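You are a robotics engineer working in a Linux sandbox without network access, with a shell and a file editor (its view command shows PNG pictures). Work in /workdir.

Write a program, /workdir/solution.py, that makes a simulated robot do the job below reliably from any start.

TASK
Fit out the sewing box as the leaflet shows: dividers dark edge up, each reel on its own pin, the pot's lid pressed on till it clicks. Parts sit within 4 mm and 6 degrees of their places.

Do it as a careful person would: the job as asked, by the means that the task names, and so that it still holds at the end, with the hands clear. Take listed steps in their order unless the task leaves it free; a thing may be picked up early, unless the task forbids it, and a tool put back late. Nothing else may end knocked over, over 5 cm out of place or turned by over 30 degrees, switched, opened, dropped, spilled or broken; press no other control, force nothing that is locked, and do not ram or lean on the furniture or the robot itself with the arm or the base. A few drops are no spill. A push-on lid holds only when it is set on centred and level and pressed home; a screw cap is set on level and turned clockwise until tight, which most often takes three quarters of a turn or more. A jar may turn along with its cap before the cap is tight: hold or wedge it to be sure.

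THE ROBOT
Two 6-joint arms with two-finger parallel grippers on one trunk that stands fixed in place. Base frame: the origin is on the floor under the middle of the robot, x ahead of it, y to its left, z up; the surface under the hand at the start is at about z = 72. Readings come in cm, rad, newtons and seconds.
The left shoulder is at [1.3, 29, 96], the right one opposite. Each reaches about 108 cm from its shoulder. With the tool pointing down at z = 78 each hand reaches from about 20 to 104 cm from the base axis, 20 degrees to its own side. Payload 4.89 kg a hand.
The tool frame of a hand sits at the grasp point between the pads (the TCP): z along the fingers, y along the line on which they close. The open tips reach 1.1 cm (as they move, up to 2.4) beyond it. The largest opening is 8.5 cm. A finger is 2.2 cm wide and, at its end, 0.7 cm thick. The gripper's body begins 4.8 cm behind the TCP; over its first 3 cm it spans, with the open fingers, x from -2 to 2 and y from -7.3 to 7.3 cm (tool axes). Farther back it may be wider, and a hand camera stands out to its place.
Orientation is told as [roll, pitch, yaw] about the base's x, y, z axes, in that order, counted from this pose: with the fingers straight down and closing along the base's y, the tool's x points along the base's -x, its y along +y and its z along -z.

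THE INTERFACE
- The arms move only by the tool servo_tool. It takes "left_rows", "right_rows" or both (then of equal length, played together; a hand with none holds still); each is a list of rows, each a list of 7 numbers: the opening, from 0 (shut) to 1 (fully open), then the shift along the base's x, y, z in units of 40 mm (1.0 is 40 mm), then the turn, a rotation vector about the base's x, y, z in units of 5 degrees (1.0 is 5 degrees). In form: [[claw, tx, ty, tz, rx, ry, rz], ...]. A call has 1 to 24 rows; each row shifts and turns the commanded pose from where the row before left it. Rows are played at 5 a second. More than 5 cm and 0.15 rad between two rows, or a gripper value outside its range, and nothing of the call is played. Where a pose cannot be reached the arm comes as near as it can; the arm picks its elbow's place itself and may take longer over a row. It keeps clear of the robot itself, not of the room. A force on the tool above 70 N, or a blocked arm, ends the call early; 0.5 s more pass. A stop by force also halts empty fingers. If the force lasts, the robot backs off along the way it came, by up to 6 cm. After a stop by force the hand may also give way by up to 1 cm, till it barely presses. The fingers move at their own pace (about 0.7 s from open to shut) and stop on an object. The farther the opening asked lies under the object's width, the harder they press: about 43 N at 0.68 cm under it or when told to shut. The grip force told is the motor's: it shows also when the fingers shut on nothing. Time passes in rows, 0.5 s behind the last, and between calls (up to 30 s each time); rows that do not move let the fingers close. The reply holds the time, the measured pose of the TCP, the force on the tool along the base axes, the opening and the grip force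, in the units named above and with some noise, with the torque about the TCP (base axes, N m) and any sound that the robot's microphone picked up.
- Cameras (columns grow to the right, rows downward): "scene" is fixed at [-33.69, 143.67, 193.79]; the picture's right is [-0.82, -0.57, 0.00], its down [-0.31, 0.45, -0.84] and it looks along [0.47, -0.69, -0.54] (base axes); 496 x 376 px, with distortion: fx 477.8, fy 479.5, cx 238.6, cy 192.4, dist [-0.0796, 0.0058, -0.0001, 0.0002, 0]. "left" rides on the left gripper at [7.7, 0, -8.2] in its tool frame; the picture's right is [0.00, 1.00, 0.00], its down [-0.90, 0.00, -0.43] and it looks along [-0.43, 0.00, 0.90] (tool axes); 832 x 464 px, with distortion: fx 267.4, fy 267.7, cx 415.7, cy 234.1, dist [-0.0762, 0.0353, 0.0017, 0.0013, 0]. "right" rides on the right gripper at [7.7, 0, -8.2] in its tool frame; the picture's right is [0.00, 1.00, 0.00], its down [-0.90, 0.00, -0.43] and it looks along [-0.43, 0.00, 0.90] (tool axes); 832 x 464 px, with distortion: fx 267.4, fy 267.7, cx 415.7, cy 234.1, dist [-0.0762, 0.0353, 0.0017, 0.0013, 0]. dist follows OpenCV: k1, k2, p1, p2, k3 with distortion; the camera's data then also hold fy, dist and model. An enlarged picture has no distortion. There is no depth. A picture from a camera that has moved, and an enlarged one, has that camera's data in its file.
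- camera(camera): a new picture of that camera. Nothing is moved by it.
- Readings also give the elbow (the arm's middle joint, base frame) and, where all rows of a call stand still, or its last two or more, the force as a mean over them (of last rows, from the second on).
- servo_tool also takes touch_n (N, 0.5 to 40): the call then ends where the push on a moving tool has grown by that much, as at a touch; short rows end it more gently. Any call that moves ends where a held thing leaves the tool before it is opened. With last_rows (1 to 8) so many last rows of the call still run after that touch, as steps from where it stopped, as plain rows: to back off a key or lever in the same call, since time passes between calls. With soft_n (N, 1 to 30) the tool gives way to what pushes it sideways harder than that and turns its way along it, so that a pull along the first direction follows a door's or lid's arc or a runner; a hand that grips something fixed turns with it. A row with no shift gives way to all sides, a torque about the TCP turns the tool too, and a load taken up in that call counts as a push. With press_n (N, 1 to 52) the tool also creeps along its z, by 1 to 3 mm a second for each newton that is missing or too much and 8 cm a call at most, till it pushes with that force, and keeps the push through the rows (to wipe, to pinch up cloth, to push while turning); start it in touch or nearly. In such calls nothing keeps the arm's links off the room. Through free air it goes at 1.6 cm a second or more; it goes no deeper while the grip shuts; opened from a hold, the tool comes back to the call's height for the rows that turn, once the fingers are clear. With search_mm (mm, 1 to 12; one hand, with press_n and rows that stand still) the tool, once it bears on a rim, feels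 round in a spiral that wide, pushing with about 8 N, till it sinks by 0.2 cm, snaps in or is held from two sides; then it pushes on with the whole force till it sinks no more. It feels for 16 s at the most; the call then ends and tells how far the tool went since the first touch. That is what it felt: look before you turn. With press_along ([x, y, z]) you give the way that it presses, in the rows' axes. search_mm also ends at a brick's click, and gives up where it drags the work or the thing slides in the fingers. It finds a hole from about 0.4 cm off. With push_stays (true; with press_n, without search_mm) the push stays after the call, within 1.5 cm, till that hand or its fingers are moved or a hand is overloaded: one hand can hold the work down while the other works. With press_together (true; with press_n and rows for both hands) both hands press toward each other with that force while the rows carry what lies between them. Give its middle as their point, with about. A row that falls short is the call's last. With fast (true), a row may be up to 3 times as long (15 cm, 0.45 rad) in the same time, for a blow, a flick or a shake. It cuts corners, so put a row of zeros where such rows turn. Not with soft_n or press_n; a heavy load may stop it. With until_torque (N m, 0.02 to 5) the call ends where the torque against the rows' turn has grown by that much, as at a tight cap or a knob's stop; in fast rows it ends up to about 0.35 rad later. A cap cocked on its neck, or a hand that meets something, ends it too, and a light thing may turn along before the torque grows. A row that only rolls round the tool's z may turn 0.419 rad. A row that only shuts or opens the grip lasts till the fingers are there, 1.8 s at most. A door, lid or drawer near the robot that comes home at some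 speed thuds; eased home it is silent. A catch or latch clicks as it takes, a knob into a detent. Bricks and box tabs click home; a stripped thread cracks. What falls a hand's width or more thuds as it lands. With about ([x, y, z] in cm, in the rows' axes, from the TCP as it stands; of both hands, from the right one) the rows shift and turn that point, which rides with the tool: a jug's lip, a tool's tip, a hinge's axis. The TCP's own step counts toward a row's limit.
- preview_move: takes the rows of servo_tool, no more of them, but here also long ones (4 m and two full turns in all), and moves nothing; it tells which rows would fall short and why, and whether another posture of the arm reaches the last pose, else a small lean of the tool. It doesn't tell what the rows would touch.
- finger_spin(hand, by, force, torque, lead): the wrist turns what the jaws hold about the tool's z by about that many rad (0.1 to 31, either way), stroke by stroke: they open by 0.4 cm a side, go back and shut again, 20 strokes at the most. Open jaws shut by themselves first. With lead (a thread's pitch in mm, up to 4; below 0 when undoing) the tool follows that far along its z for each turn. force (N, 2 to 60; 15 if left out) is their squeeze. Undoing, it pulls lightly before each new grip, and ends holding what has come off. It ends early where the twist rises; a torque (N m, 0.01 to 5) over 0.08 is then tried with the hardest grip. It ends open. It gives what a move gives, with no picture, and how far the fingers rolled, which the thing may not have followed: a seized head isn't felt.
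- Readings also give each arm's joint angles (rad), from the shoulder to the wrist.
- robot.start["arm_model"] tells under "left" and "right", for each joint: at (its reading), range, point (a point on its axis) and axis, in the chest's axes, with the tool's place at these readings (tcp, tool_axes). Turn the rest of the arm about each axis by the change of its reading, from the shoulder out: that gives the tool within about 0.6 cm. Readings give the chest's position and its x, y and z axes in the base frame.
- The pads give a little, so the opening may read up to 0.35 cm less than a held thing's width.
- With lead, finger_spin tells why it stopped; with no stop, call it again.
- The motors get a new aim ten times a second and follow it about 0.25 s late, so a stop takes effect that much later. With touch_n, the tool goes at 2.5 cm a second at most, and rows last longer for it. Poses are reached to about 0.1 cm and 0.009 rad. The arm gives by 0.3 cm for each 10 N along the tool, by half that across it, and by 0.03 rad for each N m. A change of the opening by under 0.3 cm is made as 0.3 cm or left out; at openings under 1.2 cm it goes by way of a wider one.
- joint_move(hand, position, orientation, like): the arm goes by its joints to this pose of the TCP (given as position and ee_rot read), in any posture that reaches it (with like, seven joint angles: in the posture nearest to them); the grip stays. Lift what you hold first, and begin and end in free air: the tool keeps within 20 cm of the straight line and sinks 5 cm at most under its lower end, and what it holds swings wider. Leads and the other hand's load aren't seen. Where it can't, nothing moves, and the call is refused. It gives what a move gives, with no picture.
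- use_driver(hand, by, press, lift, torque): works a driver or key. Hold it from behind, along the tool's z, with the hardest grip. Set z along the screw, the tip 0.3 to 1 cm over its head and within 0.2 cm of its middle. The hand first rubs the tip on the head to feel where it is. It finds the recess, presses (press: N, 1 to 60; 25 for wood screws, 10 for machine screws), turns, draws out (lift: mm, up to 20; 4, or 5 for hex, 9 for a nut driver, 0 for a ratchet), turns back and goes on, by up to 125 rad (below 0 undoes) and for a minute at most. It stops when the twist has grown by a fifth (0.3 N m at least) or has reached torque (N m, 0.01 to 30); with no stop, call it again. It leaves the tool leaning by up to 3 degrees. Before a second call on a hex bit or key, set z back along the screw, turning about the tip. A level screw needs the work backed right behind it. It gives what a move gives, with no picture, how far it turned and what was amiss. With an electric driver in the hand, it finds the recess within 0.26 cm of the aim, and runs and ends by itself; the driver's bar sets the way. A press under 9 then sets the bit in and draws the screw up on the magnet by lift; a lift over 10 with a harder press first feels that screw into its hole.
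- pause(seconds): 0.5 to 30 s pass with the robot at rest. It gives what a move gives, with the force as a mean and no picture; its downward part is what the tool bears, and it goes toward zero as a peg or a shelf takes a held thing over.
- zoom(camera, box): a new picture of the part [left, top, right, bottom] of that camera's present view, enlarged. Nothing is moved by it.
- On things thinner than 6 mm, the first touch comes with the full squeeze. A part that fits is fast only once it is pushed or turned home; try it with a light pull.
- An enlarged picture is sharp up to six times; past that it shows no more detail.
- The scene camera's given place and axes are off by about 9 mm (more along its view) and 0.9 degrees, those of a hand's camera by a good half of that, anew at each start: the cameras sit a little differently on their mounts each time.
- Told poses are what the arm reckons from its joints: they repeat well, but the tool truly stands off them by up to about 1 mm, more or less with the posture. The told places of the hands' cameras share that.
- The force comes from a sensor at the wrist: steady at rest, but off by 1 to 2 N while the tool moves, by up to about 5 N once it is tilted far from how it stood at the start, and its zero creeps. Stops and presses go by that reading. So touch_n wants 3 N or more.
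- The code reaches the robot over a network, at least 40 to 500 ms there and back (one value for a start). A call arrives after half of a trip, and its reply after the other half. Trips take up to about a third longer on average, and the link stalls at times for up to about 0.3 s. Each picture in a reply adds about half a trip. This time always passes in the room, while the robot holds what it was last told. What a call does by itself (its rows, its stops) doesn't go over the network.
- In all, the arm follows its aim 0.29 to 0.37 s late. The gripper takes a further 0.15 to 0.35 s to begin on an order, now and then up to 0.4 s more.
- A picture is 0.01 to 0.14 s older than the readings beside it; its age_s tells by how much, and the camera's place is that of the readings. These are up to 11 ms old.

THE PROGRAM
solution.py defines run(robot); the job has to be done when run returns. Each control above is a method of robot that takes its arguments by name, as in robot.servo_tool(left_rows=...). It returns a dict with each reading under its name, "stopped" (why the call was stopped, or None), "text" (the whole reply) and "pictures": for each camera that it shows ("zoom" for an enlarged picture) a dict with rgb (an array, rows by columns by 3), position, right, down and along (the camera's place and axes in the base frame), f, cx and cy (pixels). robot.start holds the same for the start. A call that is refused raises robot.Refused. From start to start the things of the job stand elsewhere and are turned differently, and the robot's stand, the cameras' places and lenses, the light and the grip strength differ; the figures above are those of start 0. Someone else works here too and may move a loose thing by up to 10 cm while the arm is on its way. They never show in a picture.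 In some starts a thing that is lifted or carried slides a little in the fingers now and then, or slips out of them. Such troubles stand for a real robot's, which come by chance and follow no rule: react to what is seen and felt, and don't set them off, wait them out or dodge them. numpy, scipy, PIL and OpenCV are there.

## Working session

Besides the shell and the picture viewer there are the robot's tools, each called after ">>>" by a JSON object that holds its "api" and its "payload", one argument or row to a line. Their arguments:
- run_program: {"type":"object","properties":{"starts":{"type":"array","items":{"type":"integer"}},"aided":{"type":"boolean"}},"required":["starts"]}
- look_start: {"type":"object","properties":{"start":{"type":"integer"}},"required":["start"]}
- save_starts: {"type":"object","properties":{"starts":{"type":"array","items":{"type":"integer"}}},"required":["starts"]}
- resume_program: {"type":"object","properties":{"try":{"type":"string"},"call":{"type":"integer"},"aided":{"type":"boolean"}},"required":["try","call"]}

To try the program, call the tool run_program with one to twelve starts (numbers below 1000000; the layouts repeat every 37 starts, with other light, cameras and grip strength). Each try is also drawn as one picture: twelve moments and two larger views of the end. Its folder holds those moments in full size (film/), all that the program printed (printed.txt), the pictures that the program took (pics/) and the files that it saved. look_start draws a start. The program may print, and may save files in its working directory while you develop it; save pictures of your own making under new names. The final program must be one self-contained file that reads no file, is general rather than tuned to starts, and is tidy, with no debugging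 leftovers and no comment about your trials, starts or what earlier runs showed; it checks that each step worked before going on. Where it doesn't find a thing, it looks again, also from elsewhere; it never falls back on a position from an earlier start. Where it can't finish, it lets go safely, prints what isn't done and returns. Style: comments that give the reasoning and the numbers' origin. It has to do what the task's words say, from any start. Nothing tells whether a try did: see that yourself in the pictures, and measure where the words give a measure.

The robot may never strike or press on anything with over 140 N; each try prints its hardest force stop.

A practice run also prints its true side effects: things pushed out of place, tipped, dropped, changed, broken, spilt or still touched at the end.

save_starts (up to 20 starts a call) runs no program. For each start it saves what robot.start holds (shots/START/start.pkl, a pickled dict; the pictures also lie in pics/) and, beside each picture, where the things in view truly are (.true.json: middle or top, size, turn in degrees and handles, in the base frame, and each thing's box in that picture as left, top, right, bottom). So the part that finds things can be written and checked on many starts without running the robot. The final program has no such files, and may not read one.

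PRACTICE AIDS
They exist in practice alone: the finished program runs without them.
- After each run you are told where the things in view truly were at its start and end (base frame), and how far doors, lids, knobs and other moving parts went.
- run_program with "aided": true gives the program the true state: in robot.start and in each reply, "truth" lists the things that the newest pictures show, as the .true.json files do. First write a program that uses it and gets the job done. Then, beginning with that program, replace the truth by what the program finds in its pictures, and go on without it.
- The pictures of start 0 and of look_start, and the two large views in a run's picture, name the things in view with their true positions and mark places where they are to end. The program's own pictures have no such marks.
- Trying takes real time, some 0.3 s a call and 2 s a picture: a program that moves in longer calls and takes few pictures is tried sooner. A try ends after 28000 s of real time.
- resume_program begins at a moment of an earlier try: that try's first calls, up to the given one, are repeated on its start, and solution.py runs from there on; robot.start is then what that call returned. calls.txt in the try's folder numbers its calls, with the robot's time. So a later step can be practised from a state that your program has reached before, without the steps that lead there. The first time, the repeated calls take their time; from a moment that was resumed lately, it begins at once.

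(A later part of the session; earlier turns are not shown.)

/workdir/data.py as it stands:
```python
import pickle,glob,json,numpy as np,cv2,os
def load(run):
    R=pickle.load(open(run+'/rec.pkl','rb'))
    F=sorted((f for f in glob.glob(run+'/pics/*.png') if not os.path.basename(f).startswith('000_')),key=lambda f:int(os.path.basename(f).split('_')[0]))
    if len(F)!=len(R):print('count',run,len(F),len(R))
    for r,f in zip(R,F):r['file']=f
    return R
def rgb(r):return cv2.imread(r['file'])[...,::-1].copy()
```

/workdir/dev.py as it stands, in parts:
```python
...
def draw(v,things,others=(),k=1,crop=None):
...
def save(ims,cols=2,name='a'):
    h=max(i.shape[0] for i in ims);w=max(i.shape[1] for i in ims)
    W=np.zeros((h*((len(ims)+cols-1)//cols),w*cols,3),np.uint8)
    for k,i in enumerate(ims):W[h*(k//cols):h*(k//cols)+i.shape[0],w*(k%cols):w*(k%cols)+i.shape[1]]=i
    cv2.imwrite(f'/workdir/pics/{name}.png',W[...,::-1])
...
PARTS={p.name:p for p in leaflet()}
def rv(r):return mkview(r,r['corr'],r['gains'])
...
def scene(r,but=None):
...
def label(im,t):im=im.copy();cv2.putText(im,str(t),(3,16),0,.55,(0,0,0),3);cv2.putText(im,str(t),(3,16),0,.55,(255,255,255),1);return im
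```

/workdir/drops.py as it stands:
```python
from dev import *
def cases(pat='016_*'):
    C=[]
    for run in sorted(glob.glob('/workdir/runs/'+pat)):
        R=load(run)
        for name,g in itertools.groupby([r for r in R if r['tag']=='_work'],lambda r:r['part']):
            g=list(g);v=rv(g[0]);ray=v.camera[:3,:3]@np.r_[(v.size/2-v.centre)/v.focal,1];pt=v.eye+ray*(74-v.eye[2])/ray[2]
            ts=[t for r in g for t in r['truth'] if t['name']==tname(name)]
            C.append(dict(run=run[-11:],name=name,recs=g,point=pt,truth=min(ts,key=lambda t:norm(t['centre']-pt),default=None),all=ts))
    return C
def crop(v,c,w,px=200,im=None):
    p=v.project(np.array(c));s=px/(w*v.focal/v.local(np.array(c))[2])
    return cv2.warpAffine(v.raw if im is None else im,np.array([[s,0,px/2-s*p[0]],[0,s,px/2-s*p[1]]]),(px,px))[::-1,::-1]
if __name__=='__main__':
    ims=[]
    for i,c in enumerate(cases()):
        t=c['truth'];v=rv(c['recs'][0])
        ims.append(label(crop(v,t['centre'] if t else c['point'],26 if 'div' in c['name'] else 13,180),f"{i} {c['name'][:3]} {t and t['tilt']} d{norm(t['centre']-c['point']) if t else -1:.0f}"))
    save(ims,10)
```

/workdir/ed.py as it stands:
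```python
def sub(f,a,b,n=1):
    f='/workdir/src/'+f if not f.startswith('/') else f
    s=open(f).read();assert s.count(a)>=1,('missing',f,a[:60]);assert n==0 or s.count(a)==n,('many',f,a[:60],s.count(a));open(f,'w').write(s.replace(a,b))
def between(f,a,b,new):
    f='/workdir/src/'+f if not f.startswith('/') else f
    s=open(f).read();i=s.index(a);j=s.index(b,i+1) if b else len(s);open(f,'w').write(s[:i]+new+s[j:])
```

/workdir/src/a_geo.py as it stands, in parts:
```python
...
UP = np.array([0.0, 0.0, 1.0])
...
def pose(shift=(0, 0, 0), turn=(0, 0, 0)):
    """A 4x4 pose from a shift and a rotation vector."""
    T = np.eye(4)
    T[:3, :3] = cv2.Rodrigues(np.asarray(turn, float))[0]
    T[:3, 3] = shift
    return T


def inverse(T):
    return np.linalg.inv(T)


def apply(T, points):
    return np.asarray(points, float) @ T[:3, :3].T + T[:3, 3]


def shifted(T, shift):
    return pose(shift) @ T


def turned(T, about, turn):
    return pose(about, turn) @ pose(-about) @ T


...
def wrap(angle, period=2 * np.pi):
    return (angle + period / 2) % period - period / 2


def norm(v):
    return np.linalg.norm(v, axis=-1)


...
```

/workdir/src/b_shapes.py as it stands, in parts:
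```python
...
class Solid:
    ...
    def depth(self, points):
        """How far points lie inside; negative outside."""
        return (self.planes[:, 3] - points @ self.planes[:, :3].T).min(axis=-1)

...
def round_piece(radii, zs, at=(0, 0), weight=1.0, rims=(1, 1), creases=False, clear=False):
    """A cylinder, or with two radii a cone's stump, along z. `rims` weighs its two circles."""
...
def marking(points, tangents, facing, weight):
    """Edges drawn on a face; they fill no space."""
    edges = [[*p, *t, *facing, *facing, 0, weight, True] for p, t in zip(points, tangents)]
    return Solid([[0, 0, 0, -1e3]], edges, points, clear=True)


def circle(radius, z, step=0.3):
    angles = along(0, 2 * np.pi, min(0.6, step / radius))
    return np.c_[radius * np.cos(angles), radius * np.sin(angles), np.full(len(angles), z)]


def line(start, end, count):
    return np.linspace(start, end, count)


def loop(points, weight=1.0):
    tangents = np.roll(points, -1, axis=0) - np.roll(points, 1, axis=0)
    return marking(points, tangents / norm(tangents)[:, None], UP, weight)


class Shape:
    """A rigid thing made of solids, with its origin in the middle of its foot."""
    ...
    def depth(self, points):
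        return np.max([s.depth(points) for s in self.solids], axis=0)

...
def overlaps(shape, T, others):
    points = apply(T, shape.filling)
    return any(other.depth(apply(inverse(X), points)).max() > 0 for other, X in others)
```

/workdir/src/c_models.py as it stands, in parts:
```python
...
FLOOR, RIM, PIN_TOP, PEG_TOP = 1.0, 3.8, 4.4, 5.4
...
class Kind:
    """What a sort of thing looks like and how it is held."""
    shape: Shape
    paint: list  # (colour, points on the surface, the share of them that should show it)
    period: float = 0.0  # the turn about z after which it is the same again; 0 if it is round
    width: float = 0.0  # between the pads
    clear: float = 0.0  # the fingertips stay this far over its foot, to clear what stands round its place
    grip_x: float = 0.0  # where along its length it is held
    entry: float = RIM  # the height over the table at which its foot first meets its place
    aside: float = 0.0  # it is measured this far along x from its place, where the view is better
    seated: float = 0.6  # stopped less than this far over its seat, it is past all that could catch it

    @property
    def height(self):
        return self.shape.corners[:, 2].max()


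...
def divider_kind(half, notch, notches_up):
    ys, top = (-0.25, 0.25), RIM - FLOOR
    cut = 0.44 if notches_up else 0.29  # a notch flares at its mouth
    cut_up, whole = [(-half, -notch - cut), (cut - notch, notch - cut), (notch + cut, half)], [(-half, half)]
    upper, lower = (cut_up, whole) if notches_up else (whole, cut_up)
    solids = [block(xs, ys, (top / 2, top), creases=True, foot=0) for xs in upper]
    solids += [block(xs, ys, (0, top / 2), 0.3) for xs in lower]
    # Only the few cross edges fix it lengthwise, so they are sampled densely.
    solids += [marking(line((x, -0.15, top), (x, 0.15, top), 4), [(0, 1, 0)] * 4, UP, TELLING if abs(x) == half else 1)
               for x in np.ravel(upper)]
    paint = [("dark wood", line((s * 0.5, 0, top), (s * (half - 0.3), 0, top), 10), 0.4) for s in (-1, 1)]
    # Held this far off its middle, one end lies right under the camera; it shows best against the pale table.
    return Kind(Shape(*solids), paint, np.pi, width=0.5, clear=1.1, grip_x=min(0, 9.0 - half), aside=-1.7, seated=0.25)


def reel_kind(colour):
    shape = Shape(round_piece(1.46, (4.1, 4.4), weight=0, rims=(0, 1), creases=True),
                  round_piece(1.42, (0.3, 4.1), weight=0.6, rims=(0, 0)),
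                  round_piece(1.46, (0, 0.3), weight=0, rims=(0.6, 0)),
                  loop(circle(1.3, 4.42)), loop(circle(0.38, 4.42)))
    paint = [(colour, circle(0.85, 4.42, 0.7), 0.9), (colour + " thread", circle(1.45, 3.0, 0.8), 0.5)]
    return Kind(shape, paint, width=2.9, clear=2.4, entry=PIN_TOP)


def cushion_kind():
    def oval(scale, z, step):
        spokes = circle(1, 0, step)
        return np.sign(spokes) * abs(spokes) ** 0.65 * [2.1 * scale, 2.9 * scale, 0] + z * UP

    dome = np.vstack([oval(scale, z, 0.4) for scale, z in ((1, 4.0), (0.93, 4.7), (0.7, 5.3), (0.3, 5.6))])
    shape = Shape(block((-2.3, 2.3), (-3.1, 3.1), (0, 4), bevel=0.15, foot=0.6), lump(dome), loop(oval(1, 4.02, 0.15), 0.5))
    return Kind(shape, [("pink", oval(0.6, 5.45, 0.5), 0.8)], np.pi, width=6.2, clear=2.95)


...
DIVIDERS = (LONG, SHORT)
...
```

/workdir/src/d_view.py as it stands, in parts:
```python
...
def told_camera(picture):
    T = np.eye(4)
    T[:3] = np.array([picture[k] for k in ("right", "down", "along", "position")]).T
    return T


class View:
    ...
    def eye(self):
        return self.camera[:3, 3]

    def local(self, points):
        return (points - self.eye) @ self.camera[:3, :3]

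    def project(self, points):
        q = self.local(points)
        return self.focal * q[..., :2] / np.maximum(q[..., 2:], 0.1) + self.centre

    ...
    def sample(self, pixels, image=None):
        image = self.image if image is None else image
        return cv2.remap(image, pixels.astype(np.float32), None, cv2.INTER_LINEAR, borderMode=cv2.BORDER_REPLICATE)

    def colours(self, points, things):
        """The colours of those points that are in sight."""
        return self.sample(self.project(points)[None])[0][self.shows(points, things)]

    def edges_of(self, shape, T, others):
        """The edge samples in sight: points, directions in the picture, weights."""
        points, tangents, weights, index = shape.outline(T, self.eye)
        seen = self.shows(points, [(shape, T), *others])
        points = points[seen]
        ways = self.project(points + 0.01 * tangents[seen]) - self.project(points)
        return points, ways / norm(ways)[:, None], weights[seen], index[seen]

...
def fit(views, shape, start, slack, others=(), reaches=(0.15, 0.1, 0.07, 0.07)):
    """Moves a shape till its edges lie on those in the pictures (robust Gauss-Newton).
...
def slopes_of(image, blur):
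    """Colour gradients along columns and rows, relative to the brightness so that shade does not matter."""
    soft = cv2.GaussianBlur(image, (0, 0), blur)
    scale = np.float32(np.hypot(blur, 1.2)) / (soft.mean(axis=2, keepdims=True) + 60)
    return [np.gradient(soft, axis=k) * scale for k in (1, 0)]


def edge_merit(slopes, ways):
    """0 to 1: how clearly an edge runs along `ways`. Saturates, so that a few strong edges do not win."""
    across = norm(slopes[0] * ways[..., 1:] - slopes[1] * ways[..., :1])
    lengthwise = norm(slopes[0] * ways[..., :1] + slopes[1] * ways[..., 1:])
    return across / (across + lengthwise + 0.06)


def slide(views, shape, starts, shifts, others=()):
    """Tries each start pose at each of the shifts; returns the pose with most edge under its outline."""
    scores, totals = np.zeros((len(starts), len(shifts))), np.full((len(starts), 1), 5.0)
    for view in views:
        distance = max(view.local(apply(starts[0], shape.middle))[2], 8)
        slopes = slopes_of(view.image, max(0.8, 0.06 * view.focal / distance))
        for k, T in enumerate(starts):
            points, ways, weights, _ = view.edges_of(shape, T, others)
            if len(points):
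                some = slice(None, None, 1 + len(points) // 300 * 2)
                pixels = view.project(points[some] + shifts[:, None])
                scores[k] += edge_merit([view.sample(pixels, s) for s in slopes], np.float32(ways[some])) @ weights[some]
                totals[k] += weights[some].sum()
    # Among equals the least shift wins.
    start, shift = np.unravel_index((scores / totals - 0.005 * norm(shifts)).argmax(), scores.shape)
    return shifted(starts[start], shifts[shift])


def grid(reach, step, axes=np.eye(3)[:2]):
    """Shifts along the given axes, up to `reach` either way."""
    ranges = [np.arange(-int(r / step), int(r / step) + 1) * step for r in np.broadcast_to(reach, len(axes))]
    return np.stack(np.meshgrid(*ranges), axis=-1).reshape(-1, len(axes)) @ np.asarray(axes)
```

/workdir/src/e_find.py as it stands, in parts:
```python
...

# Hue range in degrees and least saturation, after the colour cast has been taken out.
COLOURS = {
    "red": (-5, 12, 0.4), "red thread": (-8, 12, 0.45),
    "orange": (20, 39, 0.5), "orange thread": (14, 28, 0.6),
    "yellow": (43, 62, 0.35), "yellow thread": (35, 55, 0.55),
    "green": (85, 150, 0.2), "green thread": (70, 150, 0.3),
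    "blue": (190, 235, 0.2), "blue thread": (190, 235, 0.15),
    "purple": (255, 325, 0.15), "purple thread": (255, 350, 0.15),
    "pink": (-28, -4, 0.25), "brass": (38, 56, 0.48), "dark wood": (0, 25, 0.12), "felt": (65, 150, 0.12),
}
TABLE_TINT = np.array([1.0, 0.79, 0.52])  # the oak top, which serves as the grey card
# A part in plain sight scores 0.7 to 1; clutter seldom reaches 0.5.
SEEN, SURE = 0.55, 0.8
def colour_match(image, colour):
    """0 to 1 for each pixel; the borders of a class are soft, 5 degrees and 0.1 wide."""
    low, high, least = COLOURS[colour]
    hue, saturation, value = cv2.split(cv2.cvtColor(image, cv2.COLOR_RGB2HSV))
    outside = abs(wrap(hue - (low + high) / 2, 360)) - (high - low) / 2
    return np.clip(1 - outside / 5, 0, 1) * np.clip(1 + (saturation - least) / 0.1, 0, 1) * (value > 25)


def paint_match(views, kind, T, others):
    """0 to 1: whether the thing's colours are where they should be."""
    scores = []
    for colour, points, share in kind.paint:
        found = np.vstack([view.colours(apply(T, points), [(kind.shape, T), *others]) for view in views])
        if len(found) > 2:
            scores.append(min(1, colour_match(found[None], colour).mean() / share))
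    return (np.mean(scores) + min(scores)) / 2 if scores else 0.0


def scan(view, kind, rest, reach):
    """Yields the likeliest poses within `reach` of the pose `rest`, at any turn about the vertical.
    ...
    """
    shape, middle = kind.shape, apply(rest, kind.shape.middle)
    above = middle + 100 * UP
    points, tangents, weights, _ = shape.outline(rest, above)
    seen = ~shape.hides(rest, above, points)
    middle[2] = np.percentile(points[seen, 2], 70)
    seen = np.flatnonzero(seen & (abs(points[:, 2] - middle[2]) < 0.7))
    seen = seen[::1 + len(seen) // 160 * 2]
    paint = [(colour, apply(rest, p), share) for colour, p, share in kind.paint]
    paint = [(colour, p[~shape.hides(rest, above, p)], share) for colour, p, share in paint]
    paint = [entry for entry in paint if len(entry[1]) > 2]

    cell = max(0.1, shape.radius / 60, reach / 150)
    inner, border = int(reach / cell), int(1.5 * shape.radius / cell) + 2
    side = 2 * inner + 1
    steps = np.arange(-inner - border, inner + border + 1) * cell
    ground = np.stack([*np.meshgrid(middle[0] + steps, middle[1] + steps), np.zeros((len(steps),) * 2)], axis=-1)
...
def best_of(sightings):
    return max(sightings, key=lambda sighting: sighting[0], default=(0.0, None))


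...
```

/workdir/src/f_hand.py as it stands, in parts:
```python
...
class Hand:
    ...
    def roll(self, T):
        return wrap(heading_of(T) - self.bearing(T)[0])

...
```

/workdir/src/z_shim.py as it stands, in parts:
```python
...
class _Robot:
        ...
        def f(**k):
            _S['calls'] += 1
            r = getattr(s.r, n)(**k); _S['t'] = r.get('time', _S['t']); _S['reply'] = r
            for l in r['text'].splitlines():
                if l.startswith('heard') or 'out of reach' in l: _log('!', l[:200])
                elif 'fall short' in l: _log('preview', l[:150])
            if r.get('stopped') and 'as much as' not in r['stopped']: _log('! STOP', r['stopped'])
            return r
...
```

View /workdir/pics/a.png

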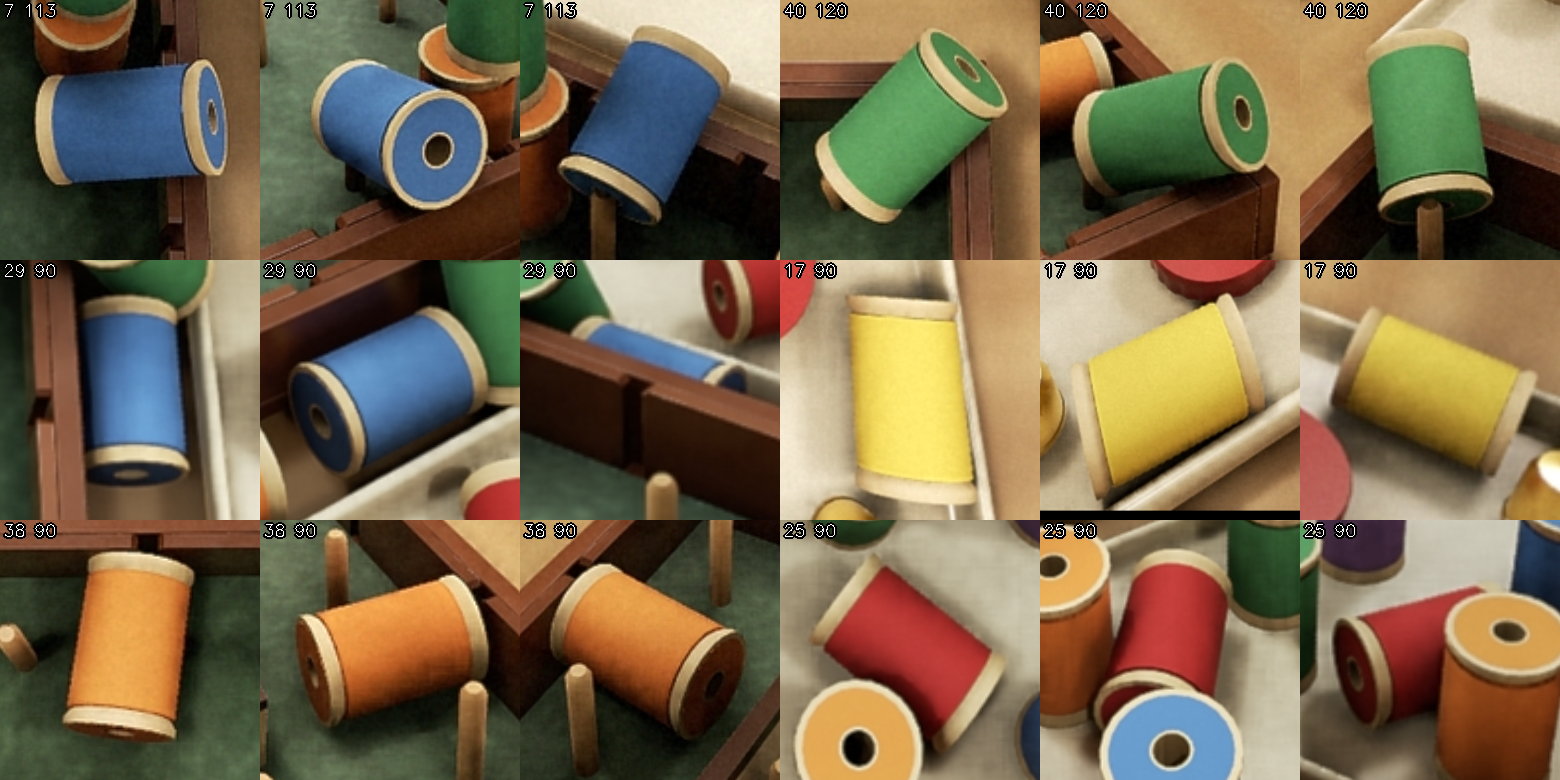

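```bash
cd /workdir && python - <<'E'
from ed import *
sub('b_shapes.py','''def loop(points, weight=1.0):
    tangents = np.roll(points, -1, axis=0) - np.roll(points, 1, axis=0)
    return marking(points, tangents / norm(tangents)[:, None], UP, weight)''','''def loop(points, weight=1.0, facing=UP):
    tangents = np.roll(points, -1, axis=0) - np.roll(points, 1, axis=0)
    return marking(points, tangents / norm(tangents)[:, None], facing, weight)''')
between('c_models.py','def reel_kind','def cushion_kind','''def reel_kind(colour):
    shape = Shape(round_piece(1.46, (4.05, 4.4), weight=0, rims=(0.5, 1), creases=True),
                  round_piece(1.42, (0.35, 4.05), weight=0.6, rims=(0, 0)),
                  round_piece(1.46, (0, 0.35), weight=0, rims=(0.6, 0.5), creases=True),
                  *(loop(circle(r, z), 1, facing) for r in (0.38, 1.3) for z, facing in ((4.42, UP), (-0.02, -UP))))
    paint = [(colour, np.vstack([circle(0.85, z, 0.7) for z in (-0.02, 4.42)]), 0.9),
             (colour + " thread", np.vstack([circle(1.45, z, 0.8) for z in (1.2, 3.2)]), 0.5)]
    return Kind(shape, paint, width=2.9, clear=2.4, entry=PIN_TOP)


''')
between('d_view.py','def slide(','def grid(','''def slide_each(views, shape, starts, shifts, others=(), blur=0.06):
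    """Shifts each start pose to where most edge lies under its outline; returns them, the best first."""
    scores, totals = np.zeros((len(starts), len(shifts))), np.full((len(starts), 1), 5.0)
    for view in views:
        distance = max(view.local(apply(starts[0], shape.middle))[2], 8)
        slopes = slopes_of(view.image, max(0.8, blur * view.focal / distance))
        for k, T in enumerate(starts):
            points, ways, weights, _ = view.edges_of(shape, T, others)
            if len(points):
                some = slice(None, None, 1 + int(len(points) * blur / 18) * 2)
                pixels = view.project(points[some] + shifts[:, None])
                scores[k] += edge_merit([view.sample(pixels, s) for s in slopes], np.float32(ways[some])) @ weights[some]
                totals[k] += weights[some].sum()
    # Among equals the least shift wins.
    scores = scores / totals - 0.005 * norm(shifts)
    return [shifted(starts[k], shifts[scores[k].argmax()]) for k in np.argsort(-scores.max(axis=1), kind="stable")]


def slide(views, shape, starts, shifts, others=()):
    return slide_each(views, shape, starts, shifts, others)[0]


''')
E
cat > fall.py <<'E'
from drops import *
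def colour_spots(views, colour, point, reach, others):
    """Yields the places round `point` at which all the pictures show a patch of this colour."""
    places = point + grid((reach, reach, 3), 0.5, np.eye(3))
    score = np.ones(len(places))
    for view in views:
        match = np.float32(colour_match(view.image, colour))
        cm = view.focal / view.local(point)[2]
        patch = cv2.GaussianBlur(match, (0, 0), 0.7 * cm) - 0.9 * cv2.GaussianBlur(match, (0, 0), 3 * cm)
        x, y = np.clip(view.project(places), 0, view.size - 1).astype(int).T
        score *= 0.03 + np.maximum(patch[y, x], 0)
    for _ in range(12):
        spot = places[score.argmax()]
        score[norm(places - spot) < 2.5] = 0
        if all(shape.depth(apply(inverse(T), spot)) < 0 for shape, T in others):
            yield spot

def tumbles(kind):
    step = 0.9 / (kind.shape.radius + .5) * (2.2 if kind.period else 1)
    return [pose(turn=UP * yaw) @ pose(turn=(tilt, 0, 0)) @ pose(turn=UP * spin)
            for tilt in np.linspace(0, np.pi, 2 * round(np.pi / 2 / step) + 1)
            for yaw in np.arange(0, 2 * np.pi, step / (np.sin(tilt) + 1e-6))
            for spin in np.arange(0, kind.period + 1e-6, step)]

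def refine(views, kind, T, others):
    T, share = fit(views, kind.shape, T, [1, 1, 1, 0.5, 0.5, 0.5 if kind.period else 0.001], others, (0.4, 0.3, 0.2, 0.15, 0.1, 0.07))
    return share * paint_match(views, kind, T, others), T, share

def locate_fallen(views, kind, point, reach, others):
    shape, found = kind.shape, []
    def guesses():
      if kind in DIVIDERS:
        for tilt, height in itertools.product((np.pi / 2, 0), (-1.5, 1)):
            rest = pose(point + UP * height, (tilt, 0, 0)) @ pose(-shape.middle)
            for T in itertools.islice((T for T in scan(views[0], replace(kind, paint=[]) if tilt else kind, rest, reach) if tilt or not overlaps(shape, T, others)), 3):
                middle = apply(T, shape.middle)
                ray = (middle - views[0].eye) / norm(middle - views[0].eye)
                x = T[:3, 0]
                starts = [turned(turned(T, middle, x * roll), middle, np.cross(x, ray) * pitch) for roll in (-0.4, 0, 0.4, 2.74, 3.14, 3.54) for pitch in np.arange(-0.28, 0.3, 0.07)]
                yield starts, grid((0.5, 0.3, 1), 0.25, [x, np.cross(x, ray), 2.5 * ray])
      else:
        colour, points, _ = kind.paint[-1]
        for spot in itertools.islice(colour_spots(views, colour, point, reach, others), 3):
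            yield [shifted(T @ pose(-points.mean(axis=0)), spot) for T in tumbles(kind)], grid(0.25 * shape.radius, 0.3, np.diag([1, 1, 2]))
    for starts, shifts in guesses():
        found += [refine(views, kind, T, others) for T in slide_each(views, shape, starts, shifts, blur=0.15)[:6]]
        if best_of(found)[0] > SURE: break
    return found
def job(i):
    c=C[i];r=c['recs'][0];V=[rv(r) for r in c['recs']];k=PARTS[c['name']].kind;t0=time.process_time()
    F=locate_fallen(V,k,np.r_[c['point'][:2],r['table']+3.5],14,scene(r,c['name']))
    return sorted(F,key=lambda f:-f[0]),time.process_time()-t0
if __name__=='__main__':
    cv2.setNumThreads(1)
    C=cases();I=[int(a) for a in sys.argv[1:]] or range(len(C));ims=[]
    import multiprocessing as mp
    with mp.Pool(2) as p:RES=p.map(job,I,1)
    pickle.dump(dict(zip(I,RES)),open('/tmp/fall.pkl','wb'))
    for i,(F,dt) in zip(I,RES):
        c=C[i];k=PARTS[c['name']].kind
        if not F:print(i,c['name'],'none');continue
        err=lambda T:min(norm(apply(T,k.shape.middle)-t['centre']) for t in c['all'])
        q,T,s=F[0];t=min(c['all'],key=lambda t:norm(apply(T,k.shape.middle)-t['centre']));tilt=np.degrees(np.arccos(T[2,2]))
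        if 'reel' in c['name'] and abs(180-tilt-t['tilt'])<abs(tilt-t['tilt']):tilt=180-tilt
        false=max([f[0] for f in F if err(f[1])>1],default=0)
        print(f"{i} {c['name'][:9]} q{q:.2f} s{s:.2f} e{err(T):.2f} tilt {tilt:.0f}/{t['tilt']} false {false:.2f} {dt:.0f}s",'' if err(T)<.3 and abs(tilt-t['tilt'])<6 else '<<<')
E
OMP_NUM_THREADS=1 OPENBLAS_NUM_THREADS=1 python fall.py
```

```text
0 back long q0.94 s0.94 e0.15 tilt 0/0 false 0.16 6s 
1 left shor q0.60 s0.60 e1.43 tilt 12/0 false 0.60 15s <<<
2 right sho q0.61 s0.61 e1.51 tilt 2/97 false 0.61 10s <<<
3 red reel q0.87 s0.87 e0.13 tilt 1/0 false 0.25 4s 
4 orange re q1.00 s1.00 e10.00 tilt 69/0 false 1.00 2s <<<
5 yellow re q0.85 s0.85 e0.14 tilt 0/0 false 0.00 2s 
6 green ree q0.87 s0.87 e0.10 tilt 1/0 false 0.00 2s 
7 blue reel q0.83 s0.83 e0.18 tilt 113/113 false 0.00 2s 
8 pincushio q0.05 s0.34 e0.84 tilt 114/126 false 0.00 44s <<<
9 thimble q0.91 s0.91 e0.12 tilt 1/0 false 0.00 1s 
10 lid q0.88 s0.88 e0.11 tilt 0/0 false 0.00 1s 
11 back long q0.83 s0.83 e0.05 tilt 0/0 false 0.45 9s 
12 front lon q0.46 s0.48 e12.58 tilt 102/90 false 0.46 10s <<<
13 left shor q0.78 s0.78 e0.08 tilt 5/5 false 0.59 9s 
14 right sho q0.89 s0.89 e0.04 tilt 5/5 false 0.10 6s 
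15 red reel q0.82 s0.82 e0.07 tilt 0/0 false 0.25 3s 
16 orange re q0.73 s0.74 e0.03 tilt 90/90 false 0.36 4s 
17 yellow re q0.28 s0.89 e0.07 tilt 90/90 false 0.18 5s 
18 green ree q0.83 s0.83 e0.04 tilt 0/0 false 0.00 1s 
19 blue reel q0.77 s0.77 e0.04 tilt 0/0 false 0.32 4s 
20 purple re q0.85 s0.85 e0.05 tilt 0/0 false 0.00 2s 
21 pincushio q0.54 s0.54 e0.83 tilt 88/77 false 0.40 33s <<<
22 back long q0.72 s0.72 e11.19 tilt 93/90 false 0.72 12s <<<
23 front lon q0.41 s0.46 e3.30 tilt 88/90 false 0.41 9s <<<
24 left shor q0.75 s0.75 e15.12 tilt 0/90 false 0.75 9s <<<
25 red reel q0.58 s0.75 e0.11 tilt 90/90 false 0.19 6s 
26 orange re q0.43 s0.43 e11.95 tilt 33/90 false 0.43 4s <<<
27 yellow re q0.83 s0.83 e0.15 tilt 0/0 false 0.00 1s 
28 green ree q0.79 s0.79 e0.14 tilt 26/26 false 0.67 4s 
29 blue reel q0.54 s0.81 e0.10 tilt 90/90 false 0.23 6s 
30 purple re q0.85 s0.85 e0.13 tilt 0/0 false 0.00 1s 
31 pincushio q0.03 s0.48 e17.06 tilt 19/90 false 0.03 20s <<<
32 thimble q0.85 s0.85 e0.10 tilt 1/0 false 0.00 1s 
33 back long q0.87 s0.87 e0.12 tilt 0/0 false 0.37 12s 
34 front lon q0.72 s0.72 e9.89 tilt 99/11 false 0.72 12s <<<
35 left shor q0.47 s0.47 e0.56 tilt 78/121 false 0.44 9s <<<
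36 right sho q0.87 s0.87 e0.12 tilt 60/60 false 0.22 3s 
37 red reel q0.85 s0.85 e0.08 tilt 1/0 false 0.27 3s 
38 orange re q0.35 s0.35 e6.42 tilt 146/90 false 0.35 6s <<<
39 yellow re q0.21 s0.64 e0.27 tilt 93/90 false 0.21 4s 
40 green ree q0.57 s0.61 e0.08 tilt 120/120 false 0.28 6s 
41 blue reel q0.76 s0.76 e0.03 tilt 1/0 false 0.18 5s 
42 pincushio q0.87 s0.87 e0.10 tilt 0/0 false 0.36 10s 
43 back long q0.61 s0.61 e14.00 tilt 91/16 false 0.61 11s <<<
44 front lon q0.19 s0.61 e1.17 tilt 70/11 false 0.19 9s <<<
45 right sho q0.73 s0.73 e1.63 tilt 2/82 false 0.73 10s <<<
46 red reel q0.70 s0.70 e0.08 tilt 1/0 false 0.24 5s 
47 orange re q0.70 s0.70 e0.08 tilt 1/0 false 0.23 6s 
48 yellow re q0.61 s0.61 e0.12 tilt 71/71 false 0.31 6s 
49 blue reel q0.30 s0.56 e0.13 tilt 92/90 false 0.21 6s 
50 pincushio q0.24 s0.39 e6.39 tilt 130/90 false 0.24 36s <<<
51 thimble q0.33 s0.38 e14.80 tilt 71/10 false 0.33 1s <<<
52 lid q0.78 s0.78 e0.16 tilt 1/0 false 0.34 3s 
```

```bash
cd /workdir && python - <<'E'
from fall import *
C=cases();ims=[]
for i in (1,12,22,45):
    c=C[i];r=c['recs'][0];V=[rv(r) for r in c['recs']];k=PARTS[c['name']].kind;point=np.r_[c['point'][:2],r['table']+3.5]
    th=[]
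    for h in (-1.5,1):
        rest = pose(point + UP * h, (np.pi/2, 0, 0)) @ pose(-k.shape.middle)
        th+=[(k.shape,T) for T in itertools.islice(scan(V[0],replace(k,paint=[]),rest,14),3)]
    im=V[0].raw.copy()
    for j,(s,T) in enumerate(th):
        P=V[0].project(V[0].edges_of(s,T,[])[0])
        for p in P:cv2.circle(im,tuple(p.astype(int)),1,[(255,0,0),(0,255,0),(0,0,255)][j%3],-1)
    ims.append(im[::-1,::-1])
save(ims,2)
E
```

```text
(no output)
```

View /workdir/pics/a.png

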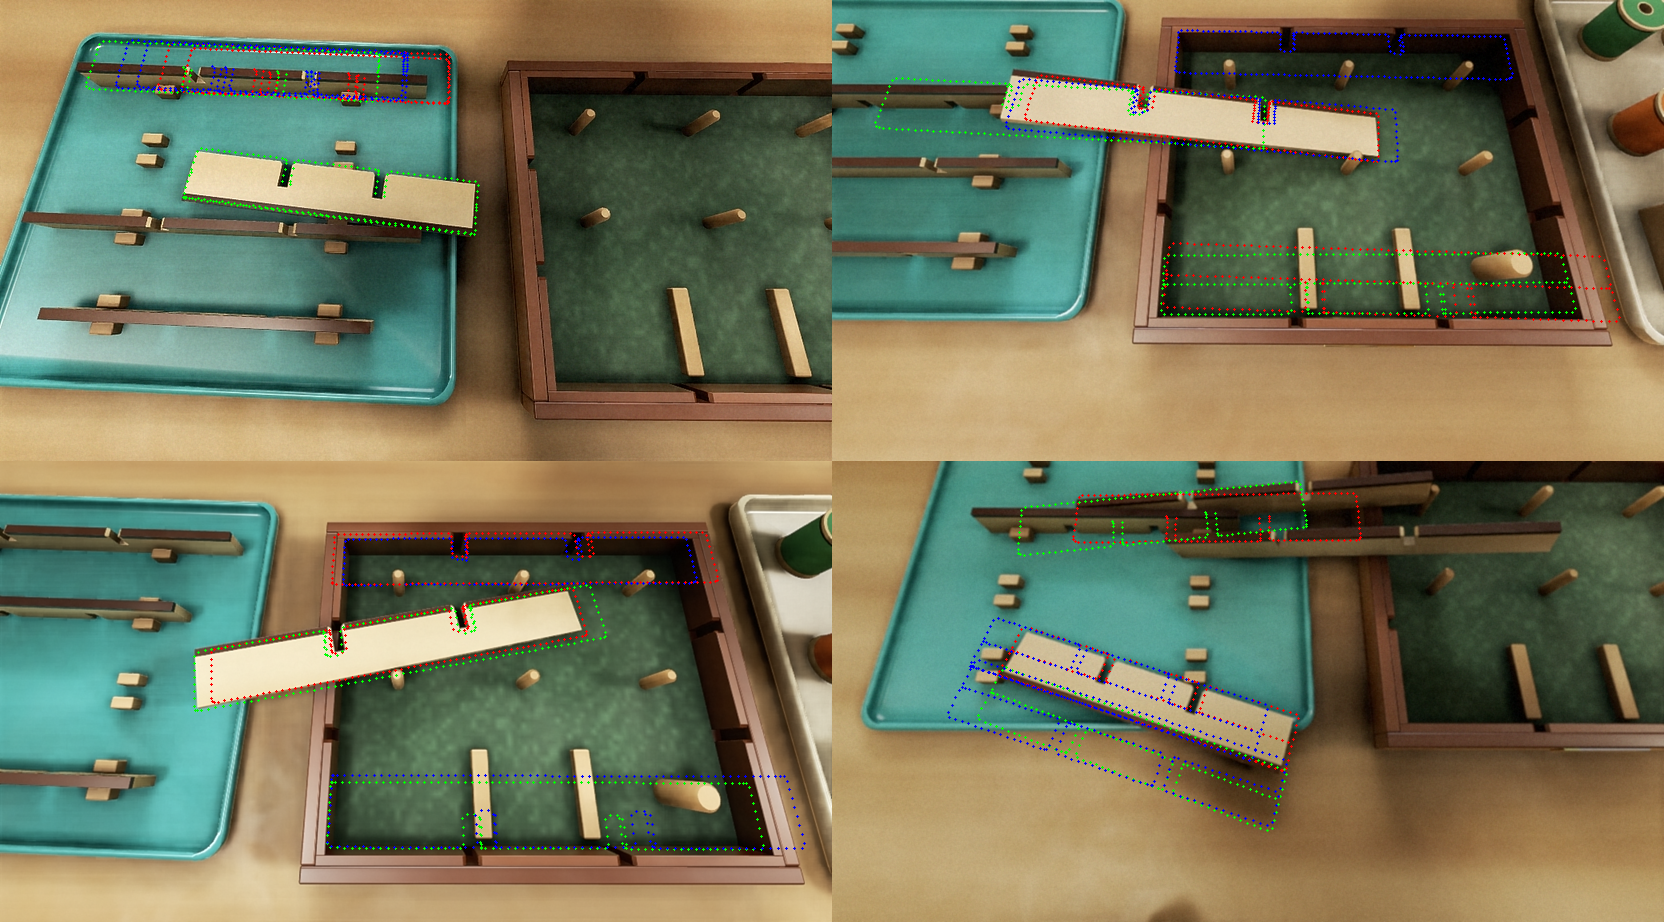

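```bash
cd /workdir && python - <<'E'
from fall import *
from collections import defaultdict
D=defaultdict(list)
for c in cases('01[456]_*'):
    t=c['truth']
    if not t or not 50<t['tilt']<130:continue
    for j,r in enumerate(c['recs']):
        v=rv(r);n=c['name'].split()[-1] if 'div' in c['name'] else c['name']
        P=np.array(t['centre'])+grid(.5 if 'reel' not in n else .8,.25,v.camera[:3,:2].T)
        col=v.colours(P,scene(r,c['name']))
        if len(col)<5:continue
        h=cv2.cvtColor(col[None],cv2.COLOR_RGB2HSV)[0];h[:,0]=wrap(h[:,0]-160,360)+160
        top=np.percentile(v.image.mean(2),80)
        D[n].append(np.r_[np.median(h,0),np.median(col.mean(1))/top])
for n,a in D.items():print(n,len(a),np.percentile(a,[0,10,50,90,100],axis=0).T.round(2).tolist())
E
```

```text
divider 58 [[31.53, 35.5, 37.47, 42.52, 44.3], [0.21, 0.25, 0.3, 0.43, 0.49], [116.88, 162.96, 218.14, 238.59, 249.25], [0.7, 0.85, 1.18, 1.32, 1.53]]
red reel 12 [[0.88, 1.05, 1.84, 2.44, 2.5], [0.71, 0.74, 0.75, 0.76, 0.78], [140.74, 162.21, 187.8, 207.45, 225.44], [0.44, 0.48, 0.54, 0.62, 0.79]]
orange reel 24 [[21.21, 22.83, 25.56, 30.76, 32.11], [0.68, 0.69, 0.75, 0.79, 0.81], [133.18, 161.53, 201.96, 225.11, 236.64], [0.45, 0.6, 0.79, 0.94, 1.04]]
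yellow reel 18 [[42.42, 45.64, 48.57, 50.8, 53.27], [0.57, 0.6, 0.63, 0.7, 0.74], [166.29, 183.0, 208.16, 246.54, 253.29], [0.62, 0.78, 0.9, 1.02, 1.09]]
blue reel 15 [[210.41, 211.19, 212.28, 213.97, 214.05], [0.26, 0.46, 0.53, 0.58, 0.59], [122.47, 124.3, 153.3, 190.56, 200.37], [0.47, 0.51, 0.67, 0.75, 0.79]]
green reel 12 [[117.13, 118.04, 125.02, 128.88, 129.14], [0.4, 0.41, 0.44, 0.46, 0.46], [99.25, 105.39, 140.44, 165.91, 169.85], [0.39, 0.54, 0.67, 0.77, 0.8]]
pincushion 12 [[-10.76, -10.47, 12.13, 37.82, 39.43], [0.32, 0.38, 0.6, 0.68, 0.73], [106.11, 118.8, 168.72, 202.63, 242.56], [0.39, 0.52, 0.64, 0.96, 1.1]]
purple reel 3 [[288.7, 288.95, 289.92, 291.77, 292.24], [0.35, 0.35, 0.38, 0.38, 0.38], [110.96, 111.36, 112.97, 145.39, 153.49], [0.55, 0.56, 0.6, 0.85, 0.91]]
thimble 3 [[36.98, 37.43, 39.23, 40.44, 40.74], [0.66, 0.66, 0.66, 0.68, 0.68], [149.47, 150.62, 155.25, 156.34, 156.62], [0.58, 0.59, 0.63, 0.73, 0.76]]
```

```bash
cd /workdir && python - <<'E'
from dev import *
ims=[]
for s in (0,1,2,3,6,13):
    try:S=pickle.load(open(f'shots/{s}/start.pkl','rb'))
    except Exception as e:print(e);continue
    p=S['pictures']['scene'];T=told_camera(p);K=np.array([[p['f'],0,p['cx']],[0,p['fy'],p['cy']],[0,0,1]])
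    X,Y=np.meshgrid(np.arange(130,-20,-.5),np.arange(110,-110,-.5),indexing='ij');P=np.stack([X,Y,0*X+72],-1).reshape(-1,3)
    q=cv2.projectPoints(apply(inverse(T),P),np.zeros(3),np.zeros(3),K,np.array(p['dist']))[0].reshape(*X.shape,2).astype(np.float32)
    im=cv2.remap(p['rgb'],q,None,cv2.INTER_LINEAR)
    for x in (0,20,40):im[int((130-x)*2),::4]=(0,0,255)
    ims.append(label(im,s))
save(ims,3)
E
```

```text
(no output)
```

View /workdir/pics/a.png

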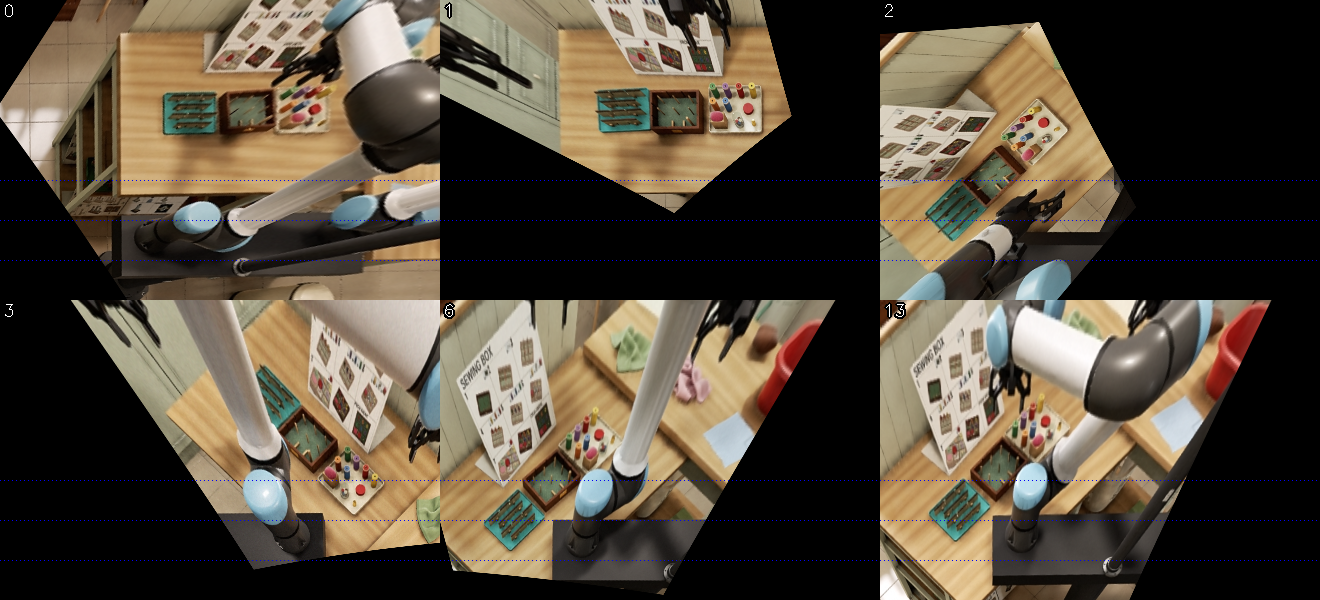

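```bash
cd /workdir && python - <<'E'
from ed import *
sub('c_models.py','''    seated: float = 0.6  # stopped less than this far over its seat, it is past all that could catch it
''','''    seated: float = 0.6  # stopped less than this far over its seat, it is past all that could catch it
    side_paint: list = None  # its paint when it has toppled, and the light falls on its side

    def paint_at(self, T):
        return self.side_paint if self.side_paint and abs(T[2, 2]) < 0.75 else self.paint
''')
sub('c_models.py','''    return Kind(Shape(*solids), paint, np.pi, width=0.5, clear=1.1, grip_x=min(0, 9.0 - half), aside=-1.7, seated=0.25)''',
'''    return Kind(Shape(*solids), paint, np.pi, width=0.5, clear=1.1, grip_x=min(0, 9.0 - half), aside=-1.7, seated=0.25, side_paint=faces)''')
sub('c_models.py','''    # Held this far off its middle''','''    faces = [("pale wood", np.vstack([line((s * 0.5, y, z), (s * (half - 0.5), y, z), 8) for y in ys for z in (0.7, 2)]), 0.75) for s in (-1, 1)]
    # Held this far off its middle''')
between('c_models.py','    paint = [(colour, np.vstack([circle(0.85','def cushion_kind','''    labels, thread = np.vstack([circle(0.85, z, 0.7) for z in (-0.02, 4.42)]), np.vstack([circle(1.45, z, 0.8) for z in (1.2, 3.2)])
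    return Kind(shape, [(colour, labels, 0.9), (colour + " thread", thread, 0.5)], width=2.9, clear=2.4, entry=PIN_TOP,
                side_paint=[("lit orange thread" if colour == "orange" else colour + " thread", thread, 0.6)])


''')
sub('c_models.py','''    return Kind(shape, [("pink", oval(0.6, 5.45, 0.5), 0.8)], np.pi, width=6.2, clear=2.95)''','''    return Kind(shape, [("pink", oval(0.6, 5.45, 0.5), 0.8)], np.pi, width=6.2, clear=2.95, side_paint=[("pink", oval(0.93, 4.7, 0.3), 0.5)])''')
sub('e_find.py','''"felt": (65, 150, 0.12),
''','''"felt": (65, 150, 0.12),
    "lit orange thread": (20, 33, 0.68, 1, 140), "pale wood": (32, 46, 0.22, 0.42, 140),
''')
sub('e_find.py','# Hue range in degrees and least saturation, after the colour cast has been taken out.','''# Hue range in degrees and least saturation, after the colour cast has been taken out.
# Colours that are close to the table's also have a greatest saturation and a least brightness.''')
between('e_find.py','    low, high, least = COLOURS','def paint_match','''    def within(low, high, least, most=1, darkest=25):
        hues = np.clip(1 - (abs(wrap(hue - (low + high) / 2, 360)) - (high - low) / 2) / 5, 0, 1)
        return hues * np.clip(1 + np.minimum(saturation - least, most - saturation) / 0.1, 0, 1) * (value > darkest)

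    hue, saturation, value = cv2.split(cv2.cvtColor(image, cv2.COLOR_RGB2HSV))
    return within(*COLOURS[colour])


''')
sub('e_find.py','for colour, points, share in kind.paint:','for colour, points, share in kind.paint_at(T):')
sub('e_find.py','for colour, p, share in kind.paint]','for colour, p, share in kind.paint_at(rest)]')
f='/workdir/fall.py'
sub(f,'replace(kind, paint=[]) if tilt else kind','kind')
sub(f,'kind.paint[-1]','(kind.side_paint or kind.paint)[0]')
sub(f,'''    return share * paint''','''    if overlaps(kind.shape, T, others[:1]): share = 0
    return share * paint''')
E
cat > fshow.py <<'E'
from fall import *
C=cases();RES=pickle.load(open('/tmp/fall.pkl','rb'));ims=[]
for a in sys.argv[1:]:
    i=int(a);c=C[i];k=PARTS[c['name']].kind;F=RES[i][0]
    q,T,s=min(F,key=lambda f:max(1.5,norm(apply(f[1],k.shape.middle)-c['truth']['centre']))-f[0])
    for r in (c['recs']*2)[:3]:
        v=rv(r);im=draw(v,[(k.shape,T)],scene(r,c['name']))[::-1,::-1]
        ims.append(label(crop(v,c['truth']['centre'],2.4*k.shape.radius+2,300,np.ascontiguousarray(im)),f"{i} {q:.2f} {s:.2f} {np.degrees(np.arccos(T[2,2])):.0f}/{c['truth']['tilt']}"))
save(ims,6)
E
export OMP_NUM_THREADS=1 OPENBLAS_NUM_THREADS=1; python fall.py 1 2 4 12 14 17 22 23 24 26 33 34 35 36 38 39 43 44 45 49; python fshow.py 1 2 12 22 34 35 43 45
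```

```text
1 left shor q0.73 s0.73 e0.80 tilt 108/90 false 0.70 16s <<<
2 right sho q0.89 s0.89 e0.15 tilt 104/97 false 0.44 2s <<<
4 orange re q0.90 s0.90 e0.06 tilt 0/0 false 0.00 2s 
12 front lon q0.69 s0.69 e0.43 tilt 99/90 false 0.52 12s <<<
14 right sho q0.89 s0.89 e0.04 tilt 5/5 false 0.70 10s 
17 yellow re q0.89 s0.89 e0.07 tilt 90/90 false 0.00 2s 
22 back long q0.70 s0.70 e0.69 tilt 111/90 false 0.53 14s <<<
23 front lon q0.78 s0.78 e0.11 tilt 92/90 false 0.54 13s 
24 left shor q0.74 s0.74 e0.24 tilt 102/90 false 0.60 13s <<<
26 orange re q0.65 s0.68 e0.12 tilt 90/90 false 0.33 4s 
33 back long q0.87 s0.87 e0.12 tilt 0/0 false 0.52 10s 
34 front lon q0.72 s0.72 e1.68 tilt 79/99 false 0.72 12s <<<
35 left shor q0.90 s0.96 e0.15 tilt 118/121 false 0.00 1s 
36 right sho q0.88 s0.97 e0.09 tilt 121/121 false 0.00 1s 
38 orange re q0.73 s0.79 e0.05 tilt 90/90 false 0.38 6s 
39 yellow re q0.64 s0.64 e0.27 tilt 93/90 false 0.44 5s 
43 back long q0.34 s0.43 e12.90 tilt 97/16 false 0.34 13s <<<
44 front lon q0.47 s0.51 e16.36 tilt 97/11 false 0.47 11s <<<
45 right sho q0.85 s0.85 e0.73 tilt 89/82 false 0.00 1s <<<
49 blue reel q0.56 s0.56 e0.13 tilt 92/90 false 0.42 5s 
```

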